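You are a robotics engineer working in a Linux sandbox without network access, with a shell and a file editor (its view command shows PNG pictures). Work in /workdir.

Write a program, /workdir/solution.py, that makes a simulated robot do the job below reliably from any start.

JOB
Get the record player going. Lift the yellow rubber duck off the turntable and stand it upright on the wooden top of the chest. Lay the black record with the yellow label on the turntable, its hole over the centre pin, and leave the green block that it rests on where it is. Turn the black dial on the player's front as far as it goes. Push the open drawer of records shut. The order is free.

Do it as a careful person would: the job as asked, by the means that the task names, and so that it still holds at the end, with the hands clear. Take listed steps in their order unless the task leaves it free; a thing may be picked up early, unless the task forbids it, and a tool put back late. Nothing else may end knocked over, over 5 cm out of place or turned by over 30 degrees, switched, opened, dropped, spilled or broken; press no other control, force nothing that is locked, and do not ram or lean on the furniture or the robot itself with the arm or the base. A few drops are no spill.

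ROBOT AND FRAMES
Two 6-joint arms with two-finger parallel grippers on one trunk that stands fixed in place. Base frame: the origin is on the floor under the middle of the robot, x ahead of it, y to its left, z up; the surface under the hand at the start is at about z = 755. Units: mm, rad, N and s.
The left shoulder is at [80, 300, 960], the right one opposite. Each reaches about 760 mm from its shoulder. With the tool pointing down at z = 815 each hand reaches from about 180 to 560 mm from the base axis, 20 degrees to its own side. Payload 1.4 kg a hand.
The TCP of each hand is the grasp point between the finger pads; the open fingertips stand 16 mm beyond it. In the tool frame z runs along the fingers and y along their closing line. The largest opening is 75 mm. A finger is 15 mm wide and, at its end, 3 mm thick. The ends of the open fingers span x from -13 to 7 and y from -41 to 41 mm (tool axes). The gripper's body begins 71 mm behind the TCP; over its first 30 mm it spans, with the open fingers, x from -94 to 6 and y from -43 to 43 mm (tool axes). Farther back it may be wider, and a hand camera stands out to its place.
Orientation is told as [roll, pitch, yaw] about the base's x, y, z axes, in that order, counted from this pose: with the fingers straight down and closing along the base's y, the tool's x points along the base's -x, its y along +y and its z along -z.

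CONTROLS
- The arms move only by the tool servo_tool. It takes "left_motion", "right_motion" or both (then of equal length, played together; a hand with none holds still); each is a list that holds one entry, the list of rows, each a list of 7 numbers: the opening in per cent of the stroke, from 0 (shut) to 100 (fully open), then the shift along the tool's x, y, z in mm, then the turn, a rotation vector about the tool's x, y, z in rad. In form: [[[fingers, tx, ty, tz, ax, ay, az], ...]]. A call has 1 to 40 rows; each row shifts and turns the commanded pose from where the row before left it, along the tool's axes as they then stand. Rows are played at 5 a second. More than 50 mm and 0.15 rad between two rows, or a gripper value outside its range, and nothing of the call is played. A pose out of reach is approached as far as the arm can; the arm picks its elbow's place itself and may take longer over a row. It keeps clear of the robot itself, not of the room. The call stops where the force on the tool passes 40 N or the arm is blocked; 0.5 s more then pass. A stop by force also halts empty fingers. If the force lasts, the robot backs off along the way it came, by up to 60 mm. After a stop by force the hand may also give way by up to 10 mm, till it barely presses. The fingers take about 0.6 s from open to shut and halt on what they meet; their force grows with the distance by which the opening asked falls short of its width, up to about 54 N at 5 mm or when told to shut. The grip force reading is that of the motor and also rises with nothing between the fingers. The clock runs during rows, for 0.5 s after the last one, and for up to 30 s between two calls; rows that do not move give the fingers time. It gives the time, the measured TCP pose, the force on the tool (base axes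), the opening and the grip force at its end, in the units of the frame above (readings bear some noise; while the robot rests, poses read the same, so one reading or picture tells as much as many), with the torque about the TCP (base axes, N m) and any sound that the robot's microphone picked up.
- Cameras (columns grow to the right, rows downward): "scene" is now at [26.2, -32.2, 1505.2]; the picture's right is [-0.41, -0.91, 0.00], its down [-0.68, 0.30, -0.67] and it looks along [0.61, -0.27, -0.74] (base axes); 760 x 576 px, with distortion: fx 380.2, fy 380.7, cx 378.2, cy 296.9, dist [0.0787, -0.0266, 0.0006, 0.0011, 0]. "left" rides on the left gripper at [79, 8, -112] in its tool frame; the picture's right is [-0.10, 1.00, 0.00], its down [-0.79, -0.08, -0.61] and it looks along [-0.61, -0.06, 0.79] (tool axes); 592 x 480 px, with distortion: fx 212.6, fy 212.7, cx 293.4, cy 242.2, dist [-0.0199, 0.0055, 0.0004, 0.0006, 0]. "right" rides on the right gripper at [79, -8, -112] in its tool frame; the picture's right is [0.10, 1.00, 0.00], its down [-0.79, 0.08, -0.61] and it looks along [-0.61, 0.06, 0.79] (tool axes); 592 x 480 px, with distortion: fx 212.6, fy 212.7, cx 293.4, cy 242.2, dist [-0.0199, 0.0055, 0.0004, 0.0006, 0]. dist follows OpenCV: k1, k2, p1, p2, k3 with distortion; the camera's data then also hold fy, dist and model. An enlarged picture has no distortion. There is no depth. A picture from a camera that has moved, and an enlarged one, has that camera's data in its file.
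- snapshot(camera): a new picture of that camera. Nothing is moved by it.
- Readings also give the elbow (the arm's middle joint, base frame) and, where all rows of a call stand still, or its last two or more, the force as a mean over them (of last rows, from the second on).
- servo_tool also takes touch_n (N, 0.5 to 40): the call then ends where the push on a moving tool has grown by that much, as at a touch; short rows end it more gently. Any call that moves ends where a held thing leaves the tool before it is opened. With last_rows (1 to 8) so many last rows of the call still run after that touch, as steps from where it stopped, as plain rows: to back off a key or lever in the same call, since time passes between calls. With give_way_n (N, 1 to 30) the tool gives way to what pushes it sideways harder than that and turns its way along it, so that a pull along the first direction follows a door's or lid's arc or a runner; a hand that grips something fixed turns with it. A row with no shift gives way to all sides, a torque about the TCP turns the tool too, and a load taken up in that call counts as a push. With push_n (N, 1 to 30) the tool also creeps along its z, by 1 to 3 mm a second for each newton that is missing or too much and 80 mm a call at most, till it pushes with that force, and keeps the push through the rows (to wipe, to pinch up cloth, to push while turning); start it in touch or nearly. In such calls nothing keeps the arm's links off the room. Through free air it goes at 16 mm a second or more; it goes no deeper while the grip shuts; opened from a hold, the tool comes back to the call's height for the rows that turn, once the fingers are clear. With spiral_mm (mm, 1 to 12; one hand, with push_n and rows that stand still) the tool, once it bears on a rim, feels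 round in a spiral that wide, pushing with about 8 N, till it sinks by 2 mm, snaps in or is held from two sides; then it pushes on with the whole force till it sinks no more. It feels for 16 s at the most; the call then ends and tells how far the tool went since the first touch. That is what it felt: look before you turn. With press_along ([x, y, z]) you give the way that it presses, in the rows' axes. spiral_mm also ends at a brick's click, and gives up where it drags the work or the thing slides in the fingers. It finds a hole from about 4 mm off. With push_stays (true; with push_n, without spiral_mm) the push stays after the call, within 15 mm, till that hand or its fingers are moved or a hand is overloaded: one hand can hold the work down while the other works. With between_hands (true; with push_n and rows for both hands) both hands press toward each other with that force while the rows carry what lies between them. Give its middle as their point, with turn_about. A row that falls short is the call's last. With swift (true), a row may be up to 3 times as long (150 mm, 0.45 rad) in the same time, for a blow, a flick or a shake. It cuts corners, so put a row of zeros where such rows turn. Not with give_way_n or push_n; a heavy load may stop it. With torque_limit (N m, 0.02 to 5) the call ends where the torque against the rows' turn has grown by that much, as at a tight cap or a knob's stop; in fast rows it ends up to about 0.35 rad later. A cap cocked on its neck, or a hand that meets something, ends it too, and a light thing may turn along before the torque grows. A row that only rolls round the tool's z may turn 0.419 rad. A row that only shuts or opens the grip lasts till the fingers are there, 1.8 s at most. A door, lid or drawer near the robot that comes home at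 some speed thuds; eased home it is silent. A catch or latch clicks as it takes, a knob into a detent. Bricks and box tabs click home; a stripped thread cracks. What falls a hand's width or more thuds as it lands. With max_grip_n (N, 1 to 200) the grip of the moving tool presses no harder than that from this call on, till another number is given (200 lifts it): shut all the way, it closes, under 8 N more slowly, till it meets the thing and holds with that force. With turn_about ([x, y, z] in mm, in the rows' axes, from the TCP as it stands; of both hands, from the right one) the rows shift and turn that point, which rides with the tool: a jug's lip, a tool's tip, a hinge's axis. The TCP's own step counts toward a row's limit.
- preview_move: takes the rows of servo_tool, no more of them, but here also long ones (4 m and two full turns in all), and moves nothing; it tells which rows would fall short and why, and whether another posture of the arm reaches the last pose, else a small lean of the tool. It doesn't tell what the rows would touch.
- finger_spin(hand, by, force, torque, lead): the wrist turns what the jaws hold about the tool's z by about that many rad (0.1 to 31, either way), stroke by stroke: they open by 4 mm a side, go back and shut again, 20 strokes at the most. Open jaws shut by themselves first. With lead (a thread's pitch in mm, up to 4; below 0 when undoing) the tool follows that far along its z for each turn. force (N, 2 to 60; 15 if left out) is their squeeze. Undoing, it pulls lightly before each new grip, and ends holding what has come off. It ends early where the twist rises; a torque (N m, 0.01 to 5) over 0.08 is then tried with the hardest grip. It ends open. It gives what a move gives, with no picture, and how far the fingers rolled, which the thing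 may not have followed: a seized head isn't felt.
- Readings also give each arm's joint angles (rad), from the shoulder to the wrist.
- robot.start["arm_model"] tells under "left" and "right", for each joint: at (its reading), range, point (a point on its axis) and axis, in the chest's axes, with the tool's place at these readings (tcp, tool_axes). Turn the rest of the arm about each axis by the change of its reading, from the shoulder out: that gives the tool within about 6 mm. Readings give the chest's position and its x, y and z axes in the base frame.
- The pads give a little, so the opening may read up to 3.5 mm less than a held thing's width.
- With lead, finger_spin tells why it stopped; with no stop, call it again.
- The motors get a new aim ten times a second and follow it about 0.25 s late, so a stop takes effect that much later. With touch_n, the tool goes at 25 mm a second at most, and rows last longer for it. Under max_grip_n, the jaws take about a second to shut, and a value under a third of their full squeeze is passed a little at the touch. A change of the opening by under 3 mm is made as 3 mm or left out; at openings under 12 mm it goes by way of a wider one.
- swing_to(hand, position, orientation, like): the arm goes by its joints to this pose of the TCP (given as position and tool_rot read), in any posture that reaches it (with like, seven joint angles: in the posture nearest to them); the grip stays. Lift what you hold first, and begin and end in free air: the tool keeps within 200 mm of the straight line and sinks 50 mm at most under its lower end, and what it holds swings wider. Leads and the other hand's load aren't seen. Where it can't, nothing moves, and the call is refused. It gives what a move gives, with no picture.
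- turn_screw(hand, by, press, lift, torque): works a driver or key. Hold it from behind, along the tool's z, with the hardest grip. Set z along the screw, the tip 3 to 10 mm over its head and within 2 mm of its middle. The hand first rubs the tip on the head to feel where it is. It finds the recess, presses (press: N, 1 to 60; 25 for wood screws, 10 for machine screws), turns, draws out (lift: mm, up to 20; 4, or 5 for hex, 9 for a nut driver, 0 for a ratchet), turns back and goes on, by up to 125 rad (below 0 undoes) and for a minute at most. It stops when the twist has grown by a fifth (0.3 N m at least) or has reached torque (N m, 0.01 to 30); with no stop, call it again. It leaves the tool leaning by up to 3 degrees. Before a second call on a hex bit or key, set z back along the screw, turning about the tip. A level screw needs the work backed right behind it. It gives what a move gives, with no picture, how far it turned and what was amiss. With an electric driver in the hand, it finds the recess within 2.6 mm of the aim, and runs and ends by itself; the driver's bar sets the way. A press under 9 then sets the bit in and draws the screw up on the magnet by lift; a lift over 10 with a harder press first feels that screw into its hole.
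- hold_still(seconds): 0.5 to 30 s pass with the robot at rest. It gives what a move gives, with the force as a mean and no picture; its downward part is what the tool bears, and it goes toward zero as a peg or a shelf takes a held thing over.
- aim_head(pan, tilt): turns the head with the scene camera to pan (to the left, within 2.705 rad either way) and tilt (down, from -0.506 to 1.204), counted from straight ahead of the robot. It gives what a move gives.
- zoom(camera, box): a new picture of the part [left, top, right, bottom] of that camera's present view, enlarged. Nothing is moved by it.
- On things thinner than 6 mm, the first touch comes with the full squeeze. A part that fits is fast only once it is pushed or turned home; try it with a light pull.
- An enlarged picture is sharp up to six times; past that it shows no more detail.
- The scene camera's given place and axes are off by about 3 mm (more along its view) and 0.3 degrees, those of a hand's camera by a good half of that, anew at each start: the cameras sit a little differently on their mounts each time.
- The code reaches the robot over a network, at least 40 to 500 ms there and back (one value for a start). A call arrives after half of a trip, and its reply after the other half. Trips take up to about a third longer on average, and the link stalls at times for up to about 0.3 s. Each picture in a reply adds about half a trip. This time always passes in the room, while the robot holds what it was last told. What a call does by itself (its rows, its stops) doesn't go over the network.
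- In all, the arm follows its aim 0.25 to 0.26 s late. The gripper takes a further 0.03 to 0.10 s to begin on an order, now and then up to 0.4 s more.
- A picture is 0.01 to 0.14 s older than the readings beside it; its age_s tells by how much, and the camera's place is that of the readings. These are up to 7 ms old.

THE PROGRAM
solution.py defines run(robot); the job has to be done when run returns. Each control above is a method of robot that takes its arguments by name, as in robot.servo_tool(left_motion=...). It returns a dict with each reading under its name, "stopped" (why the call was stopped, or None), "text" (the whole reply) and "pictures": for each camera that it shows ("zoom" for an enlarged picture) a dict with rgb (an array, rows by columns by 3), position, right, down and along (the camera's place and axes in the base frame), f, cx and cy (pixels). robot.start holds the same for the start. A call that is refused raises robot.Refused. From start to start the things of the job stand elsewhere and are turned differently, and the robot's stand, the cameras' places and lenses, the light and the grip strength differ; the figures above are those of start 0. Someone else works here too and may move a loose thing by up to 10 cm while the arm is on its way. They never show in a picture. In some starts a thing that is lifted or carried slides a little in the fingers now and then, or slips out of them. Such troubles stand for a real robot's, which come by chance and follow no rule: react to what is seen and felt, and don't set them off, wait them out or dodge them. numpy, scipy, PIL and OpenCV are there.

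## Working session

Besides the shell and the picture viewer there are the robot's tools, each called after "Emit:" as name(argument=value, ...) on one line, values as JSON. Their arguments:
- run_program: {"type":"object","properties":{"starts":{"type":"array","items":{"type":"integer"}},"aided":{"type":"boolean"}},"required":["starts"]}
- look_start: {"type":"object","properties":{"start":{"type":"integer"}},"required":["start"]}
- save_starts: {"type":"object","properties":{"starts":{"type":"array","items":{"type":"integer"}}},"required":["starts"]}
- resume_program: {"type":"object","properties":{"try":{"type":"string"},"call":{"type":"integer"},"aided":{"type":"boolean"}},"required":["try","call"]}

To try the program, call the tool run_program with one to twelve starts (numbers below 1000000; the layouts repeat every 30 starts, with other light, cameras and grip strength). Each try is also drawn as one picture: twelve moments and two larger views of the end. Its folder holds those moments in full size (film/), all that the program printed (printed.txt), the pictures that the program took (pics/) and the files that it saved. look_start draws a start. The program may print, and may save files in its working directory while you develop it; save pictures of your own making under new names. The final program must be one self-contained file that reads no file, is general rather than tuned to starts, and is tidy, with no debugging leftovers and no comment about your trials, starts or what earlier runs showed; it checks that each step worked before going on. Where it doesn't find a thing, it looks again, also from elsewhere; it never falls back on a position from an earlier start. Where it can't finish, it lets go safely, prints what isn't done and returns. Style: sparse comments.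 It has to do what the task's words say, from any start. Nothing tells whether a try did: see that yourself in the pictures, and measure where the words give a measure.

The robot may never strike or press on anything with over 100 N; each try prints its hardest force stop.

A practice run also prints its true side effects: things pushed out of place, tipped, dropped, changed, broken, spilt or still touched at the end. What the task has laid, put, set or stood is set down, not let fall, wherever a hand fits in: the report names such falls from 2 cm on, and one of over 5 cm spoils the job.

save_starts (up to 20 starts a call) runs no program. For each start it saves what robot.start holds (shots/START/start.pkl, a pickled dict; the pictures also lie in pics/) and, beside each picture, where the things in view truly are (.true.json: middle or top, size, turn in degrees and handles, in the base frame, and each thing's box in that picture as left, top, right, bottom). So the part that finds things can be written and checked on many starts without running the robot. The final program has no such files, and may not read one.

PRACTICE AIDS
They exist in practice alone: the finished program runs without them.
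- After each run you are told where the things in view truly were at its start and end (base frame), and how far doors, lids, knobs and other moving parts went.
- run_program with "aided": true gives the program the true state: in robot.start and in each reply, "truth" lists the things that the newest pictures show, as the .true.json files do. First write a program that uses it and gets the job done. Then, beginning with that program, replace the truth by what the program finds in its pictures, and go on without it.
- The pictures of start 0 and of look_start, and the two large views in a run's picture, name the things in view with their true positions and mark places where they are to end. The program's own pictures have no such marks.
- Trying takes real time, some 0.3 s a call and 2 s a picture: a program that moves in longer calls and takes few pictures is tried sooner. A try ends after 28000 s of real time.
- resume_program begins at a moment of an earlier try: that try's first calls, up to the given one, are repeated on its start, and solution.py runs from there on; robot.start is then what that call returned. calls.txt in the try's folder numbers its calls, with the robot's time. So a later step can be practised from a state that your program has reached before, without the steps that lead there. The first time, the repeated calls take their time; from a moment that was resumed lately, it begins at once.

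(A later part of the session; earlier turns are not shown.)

```bash
cd /workdir/dev; cat src/b_see.py
```

```text
# ---------------------------------------------------------------- the things

DECK, MAT, BLOCK = 70.4, 84., 60.
RECORD, LABEL, HOLE = 87.5, 43.9, 19.
DIAL = np.array([145., -146., 40.])
DRAWER_FRONT = -162.
DUCK = np.array([[-3., 0., 20.3, 34., 35.5, 20.2], [15.4, 0., 53.6, 20.4, 20.4, 20.8], [-29., 0., 23., 12., 27., 16.]])
HEAD = DUCK[1, :3]


def outline(corners, face, step):
    """Edge points of a bright patch: place, tangent, way to the bright side, surface normal."""
    corners, rows = np.array(corners, float), []
    for a, b in zip(corners, np.roll(corners, -1, 0)):
        along, count = unit(b - a), max(3, int(np.linalg.norm(b - a) / step))
        inward = np.cross(face, along)
        inward *= np.sign(inward @ (corners.mean(0) - a))
        rows += [[a + (b - a) * (i + .5) / count, along, inward, face] for i in range(count)]
    return np.array(rows)


def ring(radius, z, bright_side, count):
    a = (np.arange(count) + .5) * 2 * np.pi / count
    out = np.stack([np.cos(a), np.sin(a), 0 * a], 1)
    return np.stack([radius * out + z * UP, np.cross(UP, out), bright_side * out, np.tile(UP, (count, 1))], 1)


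def front_patch(x0, x1, z0, z1, y, step):
    return outline([(x0, y, z0), (x1, y, z0), (x1, y, z1), (x0, y, z1)], -BACK, step)


PLAYER_EDGES = np.concatenate([
    outline([(-120.3, -125.1, DECK), (200.1, -125.1, DECK), (200.1, 125.1, DECK), (-120.3, 125.1, DECK)], UP, 7),
    ring(96, MAT, 1, 100), front_patch(-110.2, 80.3, 19.6, 60.4, -135.6, 6)])
LABEL_EDGES = np.concatenate([ring(LABEL, 0, -1, 80), ring(HOLE, 0, 1, 30)])
TAG_EDGES = front_patch(-29.5, 56.5, -78.5, -58, DRAWER_FRONT - 0.7, 4)
TONE_ARM = np.array([(155, y, 125 - 0.24 * y, 8) for y in range(-50, 120, 11)]
                    + [(155, -67, 133, 17), (172, -67, 136, 12), (155, 85, 92, 22)])


def floor_under(p):
    if np.hypot(p[0], p[1]) < 100:
        return MAT
    return DECK if -130 < p[0] < 210 and abs(p[1]) < 135 else 0.


def over_chest(p, inset=0.):
    return -208 + inset < p[0] < 668 - inset and -165 + inset < p[1] < 268 - inset


def box_distance(points, low, high):
    d = np.maximum(np.array(low) - points, points - np.array(high))
    return np.linalg.norm(np.maximum(d, 0), axis=-1) + np.minimum(d.max(-1), 0)


def post_distance(points, centre, radius, bottom, top):
    flat = np.stack([np.linalg.norm(points[..., :2] - centre[:2], axis=-1), points[..., 2]], -1)
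    return box_distance(flat, (-radius, bottom), (radius, top))


# ---------------------------------------------------------------- seeing

def sample(image, uv):
    flat = np.asarray(uv, np.float32).reshape(-1, 2)
    grid = np.concatenate([flat, np.zeros((-len(flat) % 512, 2), np.float32)]).reshape(-1, 512, 2)
    out = cv2.remap(image, grid, None, cv2.INTER_LINEAR)
    return out.reshape(-1, *image.shape[2:])[:len(flat)].reshape(*uv.shape[:-1], *image.shape[2:])


class View:
    """A picture with its camera; free is 0 where the robot hides the room."""

    def __init__(self, picture, white=None):
        rgb = picture['rgb'].astype(np.float32)
        if white is None:
            pixels = rgb[::4, ::4].reshape(-1, 3)
            pale = pixels[pixels.min(1) >= np.percentile(pixels.min(1), 65)]
            white = np.median(pale, 0) + 1
        self.white = white / white.mean()
        self.rgb = cv2.GaussianBlur(rgb / self.white, (0, 0), 0.6)
        self.grey = np.ascontiguousarray(self.rgb[..., 1])
        self.chroma = np.maximum(self.rgb[..., :2].min(2) - self.rgb[..., 2], 0)
        self.yellow = self.chroma / (self.rgb.max(2) + 15)
        self.position = np.array(picture['position'], float)
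        self.axes = np.array([picture['right'], picture['down'], picture['along']], float).T
        self.focal = np.array([picture['f'], picture.get('fy', picture['f'])])
        self.centre = np.array([picture['cx'], picture['cy']])
        self.dist = np.array(picture.get('dist', [0] * 5), float)
        self.size = np.array(rgb.shape[1::-1])
        self.free = np.ones(rgb.shape[:2], np.float32)

    def project(self, points):
        d = (points - self.position) @ self.axes
        x, y = (np.clip(d[..., i] / np.maximum(d[..., 2], 1), -2.5, 2.5) for i in (0, 1))
        r, (k1, k2, p1, p2, _) = x * x + y * y, self.dist
        s = 1 + k1 * np.minimum(r, 2.5) + k2 * np.minimum(r, 2.5) ** 2
        bent = [x * s + 2 * p1 * x * y + p2 * (r + 2 * x * x), y * s + p1 * (r + 2 * y * y) + 2 * p2 * x * y]
        return self.centre + self.focal * np.stack(bent, -1)

    def rays(self, uv):
        flat = (np.asarray(uv, float).reshape(-1, 1, 2) - self.centre) / self.focal
        xy = cv2.undistortPoints(flat, EYE, self.dist).reshape(-1, 2)
        return unit(np.c_[xy, np.ones(len(xy))] @ self.axes.T)

    def at_height(self, ray, z):
        return self.position + ray * (z - self.position[2]) / min(ray[2], -1e-3)

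    def hide_balls(self, centres, radii):
        depth = (centres - self.position) @ self.axes[:, 2]
        for uv, d, r in zip(self.project(centres), depth, radii):
            if d > 1.5 * r:
                cv2.circle(self.free, (int(uv[0]), int(uv[1])), int(self.focal[0] * (r + 4) / d), 0, -1)

    def hide_hull(self, points):
        points = points[unit(points - self.position) @ self.axes[:, 2] > 0.2]
        if len(points) > 2:
            cv2.fillConvexPoly(self.free, cv2.convexHull(self.project(points).astype(np.int32)), 0)

    def hide_gripper(self, p, axes, width):
        parts = [[(x, y, z) for x in (-96, 8) for y in (-43, 43) for z in (-69, -95)],
                 [(x, y, z) for x in (-76, -12) for y in (-31, 31) for z in (-90, -150)]]
        finger = ((13, -8, 4), (-28, -45, 10), (-58, -90, 27), (-78, -96, 28))
        for s in (1, -1):
            for pair in zip(finger, finger[1:]):
                parts.append([(x, s * (width / 2 + y), z) for z, back, t in pair for x in (back, 10) for y in (-1, t)])
        for part in parts:
            self.hide_hull(p + np.array(part) @ axes.T)
        self.free = cv2.erode(self.free, np.ones((int(self.focal[0] / 100) * 2 + 1,) * 2))

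    def yellow_blobs(self, level):
        """Pixel lists of the yellow patches, largest first."""
        mask = (self.yellow > level) & (self.chroma > 14) & (self.free > 0)
        mask = cv2.morphologyEx(mask.astype(np.uint8), cv2.MORPH_CLOSE, np.ones((3, 3)))
        _, labels, stats, _ = cv2.connectedComponentsWithStats(mask)
        order = [i for i in np.argsort(-stats[:, 4]) if i and stats[i, 4] > 30]
        return [np.argwhere(labels == i)[:, ::-1] for i in order[:25]]


class EdgeFit:
    """Moves an edge model, by a turn about pivot and a shift, onto the edges of a picture."""

    def __init__(self, view, image, free, edges, pivot, spread):
        self.view, self.image, self.free, self.edges, self.pivot = view, image, free, edges, pivot
        self.root, self.stiffness = np.linalg.cholesky(spread).T, np.linalg.inv(spread)
        self.x, self.support, self.seen, self.information = np.zeros(6), 0., 0, np.zeros((6, 6))

    def strain(self, x):
        return (x @ self.stiffness * x).sum(-1)

    def move(self, points, x=None):
        x = self.x if x is None else x
        return (points - self.pivot) @ np.swapaxes(turn(x[..., :3]), -1, -2) + (self.pivot + x[..., 3:])[..., None, :]

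    def undo(self, p, axes):
        back = turn(-self.x[:3])
        return self.pivot + back @ (p - self.pivot - self.x[3:]), back @ axes

    def visible(self, x):
        view, points = self.view, self.move(self.edges[:, 0], x)
        along, inward, face = (self.edges[:, i] @ turn(x[:3]).T for i in (1, 2, 3))
        uv, sight = view.project(points), unit(points - view.position)
        tangent = unit(view.project(points + 0.5 * along) - uv + 1e-9)
        normal = tangent[:, ::-1] * [-1, 1]
        normal *= np.sign(((view.project(points + 0.5 * inward) - uv) * normal).sum(1))[:, None]
        ok = (sight @ view.axes[:, 2] > 0.4) & ((sight * face).sum(1) < -0.02)
        ok &= (uv > 3).all(1) & (uv < view.size - 4).all(1) & (sample(self.free, uv) > 0.99)
        return self.edges[ok, 0], uv[ok], tangent[ok], normal[ok]

    def offsets(self, uv, tangent, normal, reach):
        blur = max(0.8, reach / 6)
        s = np.arange(-reach - 3, reach + 3.01, 0.5)
        line = uv[:, None] + normal[:, None] * s[:, None]
        profile = np.mean([sample(self.image, line + k * tangent[:, None]) for k in (-1.5, 0, 1.5)], 0)
        slope = 2 * gaussian_filter1d(profile, 2 * blur, order=1, axis=1)
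        contrast = slope / (gaussian_filter1d(profile, 3 * blur, axis=1) + 12)
        peak = (slope >= np.roll(slope, 1, 1)) & (slope > np.roll(slope, -1, 1)) & (np.abs(s) <= reach)
        score = peak * np.minimum(contrast, 0.15 + 0.2 * contrast) * np.exp(-0.5 * (s / reach) ** 2)
        k, i = np.arange(len(uv)), np.clip(score.argmax(1), 1, len(s) - 2)
        a, b, c, found = slope[k, i - 1], slope[k, i], slope[k, i + 1], score[k, i] > 0
        offset = s[i] + found * 0.25 * (a - c) / np.minimum(a - 2 * b + c, -1e-6)
        return offset, found * np.clip((contrast[k, i] - 0.02) / 0.04, 0, 1)

    def polish(self, x, reaches):
        steps = np.array([1e-4] * 3 + [0.02] * 3)
        for reach in reaches:
            points, uv, tangent, normal = self.visible(x)
            if len(points) < 8:
                return x, 0., 0, np.zeros((6, 6))
            offset, trust = self.offsets(uv, tangent, normal, reach)
            jacobian = ((self.view.project(self.move(points, x + np.diag(steps))) - uv) * normal).sum(-1).T / steps
            change = np.zeros(6)
            for k in range(1, 7):
                weight = trust / 4 / (1 + ((offset - jacobian @ change) / max(0.5, reach * 0.6 ** k)) ** 2) ** 2
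                information = jacobian.T @ (jacobian * weight[:, None])
                change = np.linalg.solve(information + self.stiffness, jacobian.T @ (weight * offset) - self.stiffness @ x)
            x = x + change
        return x, (trust * np.exp(-0.5 * (offset - jacobian @ change) ** 2)).sum(), len(points), information

    def search(self, tries=3000, blur=3.5, reaches=(8, 5, 3, 2, 2)):
        points, _, _, normal = (part[::2] for part in self.visible(np.zeros(6)))
        if len(points) < 4:
            return self
        smooth = cv2.GaussianBlur(np.log(self.image + 15), (0, 0), blur)
        slope = np.dstack([cv2.Sobel(smooth, cv2.CV_32F, 1, 0), cv2.Sobel(smooth, cv2.CV_32F, 0, 1)]) * blur / 8
        slope *= (self.free / (np.linalg.norm(slope, axis=2) + 0.1))[..., None]
        random = np.random.default_rng(0)

        def rate(x):
            match = (sample(slope, self.view.project(self.move(points, x))) * normal).sum(-1)
            return np.maximum(match, -0.1).mean(1) - 0.004 * self.strain(x)

        x = random.normal(size=(tries, 6)) @ self.root
        x = x[np.argsort(-rate(x))[:24]]
        for scale in (.3, .2, .12):
            near = x[:, None] + random.normal(size=(24, 40, 6)) @ self.root * scale * (np.arange(40) > 0)[:, None]
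            x = near[np.arange(24), rate(near.reshape(-1, 6)).reshape(24, 40).argmax(1)]
        fits = [self.polish(guess, reaches) for guess in [np.zeros(6), *x[np.argsort(-rate(x))[:5]]]]
        self.x, self.support, self.seen, self.information = max(fits, key=lambda f: f[1] - 0.5 * self.strain(f[0]))
        return self


def placed(edges, origin, axes):
    edges = edges @ axes.T
    edges[:, 0] += origin
    return edges


def fit_player(view, pivot, spread, origin=np.zeros(3), axes=EYE, **options):
    free = view.free * (cv2.dilate(view.yellow, np.ones((5, 5))) < 0.36)
    return EdgeFit(view, view.grey, free, placed(PLAYER_EDGES, origin, axes), pivot, spread).search(**options)


def find_player(view, top=755., cell=8.):
    """Matches the pale deck, dark mat and wooden rim in a plan view; returns support, origin, axes."""
    xs, ys = np.arange(-400, 1250, cell), np.arange(-1200, 1200, cell)
    plan = np.stack([*np.meshgrid(xs, ys), np.full((len(ys), len(xs)), top + 76)], -1)
    ahead = unit(plan - view.position) @ view.axes[:, 2] > 0.55
    colour = np.log(sample(view.rgb, view.project(plan)) * ahead[..., None] + 15)
    light, red = colour[..., 1], colour[..., 0] - colour[..., 1]
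    gx, gy = np.meshgrid(*[np.arange(-34, 35) * cell] * 2)
    radius, guesses = np.hypot(gx, gy), []

    def mean(image, mask):
        return cv2.filter2D(image, -1, (mask / mask.sum()).astype(np.float32))

    dark = mean(light, (radius < 90) & (radius > 45))
    for a in rad(np.arange(0, 360, 5)):
        x, y = gx * np.cos(a) + gy * np.sin(a), gy * np.cos(a) - gx * np.sin(a)
        outside = np.maximum(np.abs(x - 40) - 160, np.abs(y) - 125)
        deck, rim = (outside < -4) & (radius > 106), (outside > 4) & (outside < 30) & (y < 110)
        pale = mean(light, deck)
        spread = np.sqrt(np.maximum(mean(light * light, deck) - pale * pale, 0))
        score = pale - np.maximum(dark, mean(light, rim)) - 0.7 * spread
        score += 2 * np.minimum(mean(red, rim) - mean(red, deck), 0.3)
        i, j = np.unravel_index(score.argmax(), score.shape)
        guesses.append((score[i, j], np.array([xs[j], ys[i], top]), turn(a * UP)))
    found = []
    for sector in range(0, 72, 9):
        _, origin, axes = max(guesses[sector:sector + 9], key=lambda g: g[0])
        fit = fit_player(view, origin, variances(.003, .003, .06, 10, 10, 6), origin, axes, tries=600, blur=2.)
        found.append((fit.support, origin + fit.x[3:], turn(fit.x[2] * UP) @ axes))
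    return max(found, key=lambda f: f[0])


def duck_cover(view, rays, place, axes, softness):
    """How far each ray meets the duck, from 0 to 1."""
    eye, local, depth = (view.position - place) @ axes, rays @ axes, []
    for part in DUCK:
        a, b = (eye - part[:3]) / part[3:], unit(local / part[3:])
        depth.append((1 - np.sqrt(np.maximum(a @ a - (b @ a) ** 2, 0))) * part[3:].mean())
    return 0.5 + 0.5 * np.tanh(np.max(depth, 0) / softness)


def fit_duck(view, guess, sigma, yaws):
    """Fits the upright duck's outline to the yellow around guess; returns overlap, place, yaw."""
    middle = guess + 35 * UP
    sight = unit(middle - view.position)
    across = unit(np.cross(sight, UP))
    a, b = combinations(*[np.linspace(-75, 75, 56)] * 2)
    points = middle + np.outer(a, across) + np.outer(b, np.cross(sight, across))
    uv = view.project(points)
    yellow, free = sample(view.yellow, uv), sample(view.free, uv) > 0.99
    level = np.percentile(yellow * free, 92)
    if level < 0.25:
        return 0., guess, 0.
    target = np.clip((yellow / level - 0.55) * 4 + 0.5, 0, 1)
    light = sample(view.grey, uv)
    glare = light >= np.percentile(light[target > 0.5], 60)
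    body = np.pad((target > 0.5).reshape(56, 56), 12)
    body |= binary_closing(body, np.ones((3, 3)), 8) & np.pad(glare.reshape(56, 56), 12)
    body |= np.pad((glare & (yellow > 0.3 * level)).reshape(56, 56), 12)
    filled = binary_fill_holes(body)[12:-12, 12:-12].ravel()
    target = np.where(filled & (target < 0.5), 1, target)[free]
    rays = unit(points[free] - view.position)

    def cover(x, softness):
        return duck_cover(view, rays, guess + x[:3], turn(x[3] * UP), softness)

    def solve(x, softness):
        return least_squares(lambda x: np.r_[cover(x, softness) - target, x[:3] / sigma], x,
                             x_scale=[1, 1, 1, .05], diff_step=None, max_nfev=12)

    rough = sorted((solve(np.array([0, 0, 0, yaw]), 3.) for yaw in yaws), key=lambda r: r.cost)
    x = min((solve(r.x, 1.5) for r in rough[:3]), key=lambda r: r.cost).x
    model = cover(x, 1.)
    return np.minimum(model, target).sum() / max(np.maximum(model, target).sum(), 450), guess + x[:3], x[3]


def find_duck(view):
    found = [(0., None, 0.)]
    for blob in view.yellow_blobs(0.3):
        ray = unit(view.rays(blob).mean(0))
        for floor in (MAT, DECK, 0.):
            guess = view.at_height(ray, floor + 32) - 32 * UP
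            area = len(blob) * (np.linalg.norm(guess - view.position) / view.focal[0]) ** 2
            if over_chest(guess) and floor_under(guess) == floor and 1200 < area < 20000:
                found.append(fit_duck(view, guess, [15, 15, 1], rad(np.arange(0, 360, 45))))
    return max(found, key=lambda f: f[0])


def fit_label(view, guess, spread, axes=EYE, **options):
    """Returns the share of the label's edge that was found, its centre and its normal."""
    fit = EdgeFit(view, view.chroma, view.free, placed(LABEL_EDGES, guess, axes), guess, spread).search(**options)
    return fit.support / len(LABEL_EDGES), guess + fit.x[3:], turn(fit.x[:3]) @ axes[:, 2]


def find_label(view, heights):
    """Tries each yellow patch as the label at the given heights; None is the height that its width tells."""
    found = [(0., None, UP)]
    for blob in view.yellow_blobs(0.2):
        rays = view.rays(blob)
        ray = unit(rays.mean(0))
        across = unit(np.cross(ray, UP))
        low, high = np.percentile(np.arctan2(rays @ across, rays @ ray), [0.5, 99.5])
        by_width = view.position + unit(ray + across * (low + high) / 2) * 0.97 * LABEL / np.sin((high - low) / 2 + 1e-4)
        if not -120 < by_width[2] < 200:
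            continue
        for guess in [by_width if z is None else view.at_height(ray, z) for z in heights]:
            if over_chest(guess, -30):
                found.append(fit_label(view, guess, variances(.04, .04, .001, 6, 6, 6), tries=500, blur=2.))
    return max(found, key=lambda f: f[0])


def dial_angle(view):
    """The turn of the dial, told by the white mark on its wing; None where the mark is not seen."""
    face = DIAL - 11 * BACK
    scale = view.focal[0] / np.linalg.norm(face - view.position)
    image = cv2.GaussianBlur(np.log(view.grey + 15), (0, 0), 0.35 * scale)
    mark = front_patch(-1.1, 1.1, 4, 12.2, 0, 1)

    def match(angles, xs, zs):
        angle, x, z = combinations(angles, xs, zs)
        axes, origin = np.swapaxes(turn(np.outer(angle, BACK)), 1, 2), face + np.stack([x, 0 * x, z], 1)[:, None]
        inside, outside = (sample(image, view.project(origin + (mark[:, 0] + s * mark[:, 2]) @ axes)) for s in (.4, -.4))
        score = np.tanh(3 * (inside - outside)).mean(1) + (inside - outside).mean(1)
        return [values[score.argmax()] for values in (score, angle, x, z)]

    _, angle, x, z = match(rad(np.arange(-12, 79, 3)), *[np.linspace(-5, 5, 26)] * 2)
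    fine = np.linspace(-1, 1, 21)
    score, angle, _, _ = match(angle + rad(5) * fine, x + 0.8 * fine, z + 0.8 * fine)
    return angle if score > 1.15 else None


def drawer_gap(view):
    """How far the drawer stands open, told by its white tag; None where the tag is not seen."""
    gaps = np.arange(-10., 200.)
    points, inward = TAG_EDGES[:, 0] - gaps[:, None, None] * BACK, TAG_EDGES[:, 2]
    inside, outside = (view.project(points + 3 * s * inward) for s in (1, -1))
    contrast = np.log((sample(view.grey, inside) + 10) / (sample(view.grey, outside) + 10))
    score = (np.minimum(contrast, 0.4) * sample(view.free, outside)).mean(1)
    # The tags of the drawers below look like this one farther out, so the first match counts.
    matches = gaps[score > max(0.2, 0.8 * score.max())]
    return matches[matches < matches[0] + 8].mean() if len(matches) else None
```

```bash
cd /workdir/dev; sed -n 1,360p src/c_job.py
```

```text
# ---------------------------------------------------------------- the job

LANDMARKS = np.array([(x, y, DECK) for x in (-120, 40, 200) for y in (-125, 0, 125)]
                     + [(0, 0, 140), (-110, -136, 20), (80, -136, 20), (14, -232, -68), (14, -162, -68)], float)
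SHELF = np.array([(x, y, BLOCK) for x in (290, 345, 400) for y in (-115, -60, -5, 130)], float)
MIDDLE = np.array([40., -20., 60.])
FOLDED = np.array([-0.5, -0.7, 2.4, 0.9, np.pi / 2, 0.])
FLAT = np.array([1., 1., 0.])
NO_LOAD = np.zeros((0, 4))
DIAL_STOP = rad(60)
LEAST_WIDTH = {'duck': 22., 'record': 0.45}


class Job:
    def __init__(self, robot):
        self.robot = robot
        self.arm, self.spare = Arm(robot, 'right'), Arm(robot, 'left')
        self.eye = self.eye_fit = self.picture = None
        self.duck, self.duck_yaw = None, 0.
        self.record, self.record_normal = None, UP
        self.block = None
        self.drawer, self.dial = 120., 0.
        self.held = self.hold = None

    # ------------------------------------------------------------ pictures

    def view_of(self, camera, picture, white=None):
        view, arm = View(picture, white), self.arm
        if camera == 'scene':
            view.position, view.axes = (view.position - arm.origin) @ arm.frame, arm.frame.T @ view.axes
            if self.eye_fit:
                view.position, view.axes = self.eye_fit.undo(view.position, view.axes)
            self.eye = view.position
            for either in (arm, self.spare):
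                view.hide_balls(*either.balls(either.q, load=NO_LOAD, whole=True)[:2])
        else:
            (p, axes), (read, read_axes, _) = arm.pose(), forward(arm.side, arm.q)
            twist = axes @ read_axes.T
            view.position, view.axes = p + twist @ (view.position - read), twist @ view.axes
            view.hide_gripper(p, axes, arm.width)
        return view

    def look(self, camera):
        self.picture = self.robot.snapshot(camera=camera)['pictures'][camera]
        return self.view_of(camera, self.picture)

    def enlarge(self, camera, view, centre, radius):
        reach = radius * view.axes.T[:2]
        uv = view.project(centre + np.vstack([reach, -reach]))
        half = view.size * np.clip((np.ptp(uv, axis=0) / view.size).max(), 1 / 6, 1) / 2
        middle = np.clip(view.project(centre), half, view.size - half)
        reply = self.robot.zoom(camera=camera, box=[int(v) for v in (*(middle - half), *(middle + half))])
        return self.view_of(camera, reply['pictures']['zoom'], view.white)

    def locate_player(self):
        self.spare.follow([FOLDED])
        pan, tilt = self.robot.start['head pan, tilt']
        for attempt, offset in enumerate((0., 0., 0., -0.6, 0.6, -1.2, 1.2)):
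            if attempt in (1, 2):
                self.arm.follow([FOLDED - [1.4 * (attempt - 1), 0, 0.3, 0, 0, 0]])
            if offset:
                self.robot.aim_head(pan=float(np.clip(pan + offset, -2.7, 2.7)), tilt=tilt)
            support, origin, axes = find_player(self.look('scene'))
            if support > 165:
                for arm in (self.arm, self.spare):
                    arm.origin, arm.frame = origin, axes
                self.view_of('scene', self.picture)
                return
        raise Hitch('the record player was not found')

    def survey(self):
        """With the arm out of the way, finds the record, the duck and the drawer anew."""
        known = [p + ring(45, z, 1, 8)[:, 0] for p, z in ((self.duck, 45), (self.record, 0)) if p is not None]
        tried = []
        while len(tried) < 3 and (not tried or self.duck is None or self.record is None):
            self.park(np.vstack([LANDMARKS, SHELF] + known), tried)
            tried.append(self.arm.q[0])
            self.scan()

    def scan(self):
        view = self.look('scene')
        close = self.enlarge('scene', view, MIDDLE, 230)
        if self.eye_fit:
            fit = fit_player(close, MAT * UP, variances(1e-5, 1e-5, .03, 8, 8, .01), tries=400)
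            for arm in (self.arm, self.spare) if fit.support > 130 else ():
                arm.origin, arm.frame = arm.origin + arm.frame @ fit.x[3:], arm.frame @ turn(fit.x[2] * UP)
        else:
            fit = fit_player(close, MAT * UP, variances(.005, .005, .01, 4, 4, 4), tries=400)
            self.eye_fit = fit if fit.support > 130 else None
        view = self.view_of('scene', self.picture)
        self.record = None
        share, centre, _ = find_label(view, (BLOCK + 1, MAT + 1, 1))
        if share > 0.4:
            close = self.enlarge('scene', view, centre, 75)
            share, centre, normal = find_label(close, (None, centre[2]))
            if share > 0.55 and floor_under(centre) == MAT:
                guess = close.at_height(centre - close.position, MAT + 1)
                share, centre, normal = fit_label(close, guess, variances(.05, .05, .001, 4, 4, .01), tries=300)
            if share > 0.5:
                self.record, self.record_normal = centre, normal
                view.hide_hull(centre + ring(LABEL + 3, 0, 1, 16)[:, 0])
        self.duck = None
        overlap, place, yaw = find_duck(view)
        if overlap > 0.55:
            close = self.enlarge('scene', view, place + 35 * UP, 80)
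            overlap, place, yaw = fit_duck(close, place, [10, 10, 1], rad(np.arange(0, 360, 45)))
            if overlap > 0.75:
                self.duck, self.duck_yaw = place, yaw
        if self.drawer > 4:
            gap = drawer_gap(self.enlarge('scene', view, TAG_EDGES[:, 0].mean(0) - 60 * BACK, 140))
            self.drawer = self.drawer if gap is None else max(gap, 0)

    def sight_player(self):
        """Corrects the arm from its camera's view of the player; returns the view and whether that worked."""
        arm = self.arm
        view = self.look('right')
        view.hide_balls(TONE_ARM[:, :3], TONE_ARM[:, 3])
        p, axes = arm.pose()
        fit = fit_player(view, p + axes @ CAMERA, arm.spread(arm.q), tries=5000)
        doubt = arm.doubt
        if fit.support < 0.72 * fit.seen:
            arm.doubt = 2 * doubt + np.diag(PASSING * 8 * DOUBT ** 2)
            loose = fit_player(view, p + axes @ CAMERA, arm.spread(arm.q), tries=8000)
            if loose.support > max(1.2 * fit.support, 0.55 * loose.seen, 40):
                fit, doubt = loose, arm.doubt
        arm.doubt = doubt
        found = fit.support > max(35, 0.45 * fit.seen)
        if found:
            arm.learn(-np.r_[fit.x[:3], turn(-fit.x[:3]) @ fit.x[3:]], fit.information)
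        return self.view_of('right', self.picture), found

    def overview(self):
        """Looks down at the player from the pose that tells most about the arm's errors."""
        arm = self.arm
        heading, pitch, roll, distance = combinations(rad(np.arange(70, 200, 15)), rad(np.arange(25, 71, 15)),
                                                      rad(np.arange(-120, 121, 30)), [280, 350, 420])
        axes = tool_axes(heading, pitch, roll)
        q, slack = arm.solve(MIDDLE - axes @ CAMERA - distance[:, None] * (axes @ [-0.1, 0, 1]), axes)
        q = q[(slack > 15) & (joint_margin(q) > 0.1) & (np.sin(q[:, 4]) > 0.35)]
        merit = np.linalg.slogdet(arm.spread(q))[1] - 0.3 * np.linalg.norm(q - arm.q, axis=1)
        arm.follow(self.route(q[np.argmax(merit + 0.3 * np.minimum(self.clearance(q), 75))], 65))
        return self.sight_player()

    def calibrate(self):
        sightings = 0
        for _ in range(8):
            sightings += self.overview()[1]
            if sightings == 3:
                return
        raise Hitch('the hand camera did not recognise the player')

    # ------------------------------------------------------------ planning

    def distances(self, points):
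        base = self.arm.origin + points @ self.arm.frame.T
        near = {
            'chest': np.minimum(box_distance(points, (-212, -172, -32), (672, 270, 0)),
                                box_distance(points, (-212, DRAWER_FRONT, -600), (672, 270, 0))),
            'drawer': box_distance(points, (-200, DRAWER_FRONT - self.drawer, -192), (228, 0, -32)),
            'knobs': np.min([post_distance(points, np.array(xy), 15, -136, -112)
                             for xy in ((14, DRAWER_FRONT - self.drawer - 18), (446, DRAWER_FRONT - 18))], 0),
            'player': box_distance(points, (-130, -135, 0), (210, 135, 72)),
            'turntable': post_distance(points, UP, 99, DECK, MAT),
            'dial': box_distance(points, DIAL - 14, DIAL + 14),
            'tone arm': np.min([box_distance(points, (145, -81, 120), (183, -52, 146)),
                                box_distance(points + 0.24 * points[..., 1:2] * UP, (149, -55, 119), (161, 118, 131)),
                                post_distance(points, np.array([155, 85]), 16, DECK, 118)], 0),
            'walls': np.minimum(250 - points[..., 1], points[..., 0] + 240),
            'robot': np.minimum(box_distance(base, (-80, -433, 805), (161, 433, 871)),
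                                box_distance(base, (-150, -90, 0), (130, 600, 1600))),
        }
        if self.duck is not None:
            parts = self.duck + DUCK[:, :3] @ turn(self.duck_yaw * UP).T
            near['head'] = np.linalg.norm(points - parts[1], axis=-1) - 21
            near['duck'] = post_distance(points, parts[0], 28, parts[0, 2] - 8, parts[0, 2] + 8) - 11
        if self.record is not None:
            near['record'] = post_distance(points, self.record, RECORD, self.record[2] - 2, self.record[2] + 2)
        if self.block is not None:
            near['block'] = post_distance(points, self.block, 44, 0, BLOCK)
        return near

    def clearance(self, q, touch=(), **shape):
        """The least gap between arm and room; fingertips and load may meet the things in touch."""
        centres, radii, tips = self.arm.balls(q, **shape)
        gaps = [(d - radii + 1000 * (tips & (name in touch))).min(-1) for name, d in self.distances(centres).items()]
        # Tool moves cannot steer the wrist across the arm's own base axis.
        wrist = forward(self.arm.side, q)[2][4]
        ahead = (wrist[..., 0] - 60) * np.cos(q[..., 0]) + (wrist[..., 1] + 300) * np.sin(q[..., 0])
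        return np.min(gaps + [3 * (ahead - 70)], 0)

    def rate(self, stages, touch=(), enough=25., **shape):
        """Merit of candidate moves, each a few tool poses: room around the arm, in its joints, in its reach."""
        solved = [self.arm.solve(p, axes) for p, axes in stages]
        q, slack = np.array([s[0] for s in solved]), np.min([s[1] for s in solved], 0)
        margin = joint_margin(q).min(0)
        travel = np.abs(np.diff(q, axis=0)).max((0, 2), initial=0)
        merit = 80 * np.minimum(margin, 0.25) + 0.6 * np.minimum(slack, 25) - 15 * np.maximum(travel - 0.6, 0)
        ok = (slack > 1) & (margin > 0.025) & (travel < 1.5)
        merit[~ok] = -np.inf
        if ok.any():
            gap = np.min([self.clearance(stage[ok], touch, **shape) for stage in q], 0)
            merit[ok] += np.minimum(gap - enough, 0) + 3 * np.minimum(gap - 0.4 * enough, 0)
        return merit

    @staticmethod
    def best(merit, what):
        if merit.max() < -90:
            raise Hitch(f'there is no way to reach {what}')
        return int(merit.argmax())

    def route(self, goal, gap):
        start = self.arm.q
        ends = self.clearance(np.array([start, goal]))

        def lack(path):
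            q = np.concatenate([np.linspace(a, b, 2 + int(np.abs(b - a).max() / 0.05)) for a, b in zip(path, path[1:])])
            ramps = [end - 2 + 50 * np.abs(q - at).max(1) for end, at in zip(ends, (start, goal))]
            return max(0, (np.minimum(gap, np.minimum(*ramps)) - self.clearance(q)).max())

        def length(path):
            return np.linalg.norm(np.diff(path, axis=0) * [2, 2, 1.5, 1, 1, .5], axis=1).sum()

        random = np.random.default_rng(0)
        path = np.linspace(start, goal, 5)
        short = lack(path)
        for attempt in range(900):
            if short == 0 and (attempt == 0 or attempt > 250):
                break
            bump = np.sin(np.linspace(0, np.pi, 5)) if attempt % 2 else np.arange(5) == random.integers(1, 4)
            change = np.outer(bump, random.normal(size=6) * random.uniform(0.02, 0.6))
            trial = path.copy()
            trial[1:-1] = np.clip(allowed(path + change)[1:-1], LOW + 0.05, HIGH - 0.05)
            if length(trial) < length(path) + 0.2 * short:
                trial_short = lack(trial)
                if length(trial) + 0.2 * trial_short < length(path) + 0.2 * short:
                    path, short = trial, trial_short
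        if short > 0.6 * gap:
            raise Hitch('there is no free way for the arm')
        return list(path[1:])

    def go(self, p, axes, gap=40., within=6.):
        self.arm.follow(self.route(allowed(self.arm.solve(p, axes)[0]), gap))
        self.arm.settle(p, axes, within)

    def sight_gaps(self, q, targets):
        """How far the head camera's lines to the targets pass beside the arm."""
        centres, radii, _ = self.arm.balls(q, load=NO_LOAD, whole=True)
        ahead = centres - self.eye
        along = ahead @ np.swapaxes(unit(targets - self.eye), -1, -2)
        return (np.sqrt(np.maximum((ahead ** 2).sum(-1, keepdims=True) - along ** 2, 0)) - radii[:, None]).min(-2)

    def park(self, targets, tried):
        """Moves the arm clear of the things, and out of the head camera's lines to the targets."""
        arm = self.arm
        base, lean, elbow, pitch = combinations(np.arange(-2., 1.1, 0.25), np.arange(-1.2, 0.5, 0.3),
                                                np.arange(1.6, 2.9, 0.3), [0., 0.6, 1.2])
        q = np.vstack([arm.q, np.stack([base, lean, elbow, pitch, 0 * base + np.pi / 2, 0 * base], 1)])
        centres = arm.balls(q, whole=True)[0]
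        spread = np.linalg.norm((centres - arm.shoulder)[..., :2], axis=-1).max(1)
        strays = (spread > 380) & (centres[..., 0].max(1) > 680)
        merit = np.clip(self.sight_gaps(q, targets), -10, 25).sum(1) + 4 * np.minimum(self.clearance(q), 70)
        merit -= sum(400 * (np.abs(q[:, 0] - base) < 0.7) for base in tried)
        goal = q[np.argmax(merit - 500 * strays - 6 * np.abs(q - arm.q).sum(1))]
        if np.abs(goal - arm.q).max() > 0.05:
            arm.follow(self.route(goal, 50))

    def back_off(self):
        """Draws the hand straight out of a tight place."""
        arm = self.arm
        if self.clearance(arm.q) > 20:
            return
        p, axes = arm.pose()
        ways = unit(np.array([-axes[:, 2], 0.5 * UP - axes[:, 2], UP - 0.5 * axes[:, 2], UP, -BACK, UP - BACK]))
        q = allowed(arm.solve(p + np.multiply.outer([12, 25, 45], ways), axes)[0])
        arm.follow(q[:, self.clearance(q).sum(0).argmax()], step=12)

    def check_hold(self):
        if self.held and self.arm.width < LEAST_WIDTH[self.held]:
            lost, self.held, self.arm.load = self.held, None, None
            raise Hitch(f'the {lost} slipped out of the fingers')

    # ------------------------------------------------------------ the duck

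    def duck_head(self):
        return self.duck + turn(self.duck_yaw * UP) @ HEAD

    def duck_grasps(self):
        head = self.duck_head()
        out = head - self.arm.shoulder
        swing, pitch, roll = combinations(rad(np.arange(-48, 49, 4)), rad(np.arange(8, 72, 3)), rad(np.arange(-42, 43, 6)))
        axes = tool_axes(np.arctan2(out[1], out[0]) + swing, pitch, roll)
        beak = np.abs(axes[:, :, 1] @ turn(self.duck_yaw * UP)[:, 0])
        merit = self.rate([(head - 50 * axes[..., 2], axes), (head, axes)], ('head', 'duck'), opening=STROKE)
        merit -= 14 * np.abs(roll) + 25 * np.abs(pitch - rad(50)) + 5 * np.abs(swing) + 70 * np.maximum(beak - 0.75, 0)
        return axes, merit

    def wheel_duck(self):
        """Turns the platter with the fingertips, so that the duck rides towards the robot."""
        arm, duck, yaw = self.arm, self.duck, self.duck_yaw
        near, at = (np.arctan2(p[1], p[0]) for p in (arm.shoulder, self.duck_head()))
        sweep = np.clip((near - at + np.pi) % (2 * np.pi) - np.pi, -rad(75), rad(75))
        first, swing, pitch, roll = combinations(near + rad(np.arange(-90, 91, 10)), rad(np.arange(-30, 31, 10)),
                                                 rad(np.arange(25, 71, 5)), rad(np.arange(-90, 91, 30)))
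        axes = tool_axes(near + np.pi + swing, pitch, roll)

        def poses(done, height, i=slice(None)):
            a = first[i] + done * sweep
            return np.stack([78 * np.cos(a), 78 * np.sin(a), 0 * a + MAT + height], -1) - 16 * axes[i, :, 2], axes[i]

        merits = []
        for done in (1, 0.5, 0):
            self.duck, self.duck_yaw = turn(done * sweep * UP) @ duck, yaw + done * sweep
            merits.append(self.rate([poses(done, 40), poses(done, -10)], ('turntable', 'player'), 20, opening=0))
        i = self.best(np.min(merits, 0) - 3 * np.abs(roll) - 3 * np.abs(swing) + 10 * pitch, 'the platter')
        arm.grip(0, max_grip_n=20)
        self.go(*poses(0, 45, i), gap=30)
        self.sight_player()
        arm.line(*poses(0, 10, i), within=3)
        arm.line(*poses(0, -10, i), step=5)
        p, axes_now = poses(np.linspace(0.1, 1, 10), -10, i)
        arm.trace(p, axes_now, step=6)
        arm.line(*poses(1, 50, i), step=8)

    def reach_for_duck(self):
        arm = self.arm
        for _ in range(4):
            choice, merit = self.duck_grasps()
            axes = choice[self.best(merit, 'the duck')]
            self.go(self.duck_head() - 80 * axes[:, 2] + 30 * UP, axes)
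            if not self.sight_duck():
                continue
            choice, merit = self.duck_grasps()
            axes = choice[self.best(merit - 40 * angle_between(axes, choice), 'the duck')]
            arm.line(self.duck_head() - 50 * axes[:, 2] + 10 * UP, axes, within=3)
            if self.sight_duck():
                return arm.line(self.duck_head(), axes, step=10, within=3)
        raise Hitch('the duck does not stay in its place')

    def sight_duck(self):
        """Tells whether the duck is still where it was."""
        view, _ = self.sight_player()
        view.hide_balls(TONE_ARM[:, :3], TONE_ARM[:, 3])
        before = self.duck
        overlap, place, yaw = fit_duck(view, before, [1, 1, 1], self.duck_yaw + rad([0, -40, 40, -80, 80]))
        if overlap < 0.75 or np.linalg.norm(place - before) > 12:
            overlap, place, yaw = find_duck(view)
        if overlap < 0.68:
            raise Hitch('the duck is not where it was')
        self.duck, self.duck_yaw = place, yaw
        return np.linalg.norm(place - before) < 15

    def duck_spot(self):
        """A pose that stands the held duck on free wood, away from the record."""
        (foot, up), axes = self.hold, self.arm.pose()[1]
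        axes = turn(np.cross(axes @ up, UP)) @ axes
        x, y, swing, tip = combinations(np.arange(290, 590, 30), np.arange(-90, 181, 30),
                                        rad(np.arange(-120, 121, 10)), rad([0, 4, 8, 12]))
        axes = turn(np.outer(swing, UP)) @ turn(np.outer(tip, unit(np.cross(UP, axes[:, 2])))) @ axes
```

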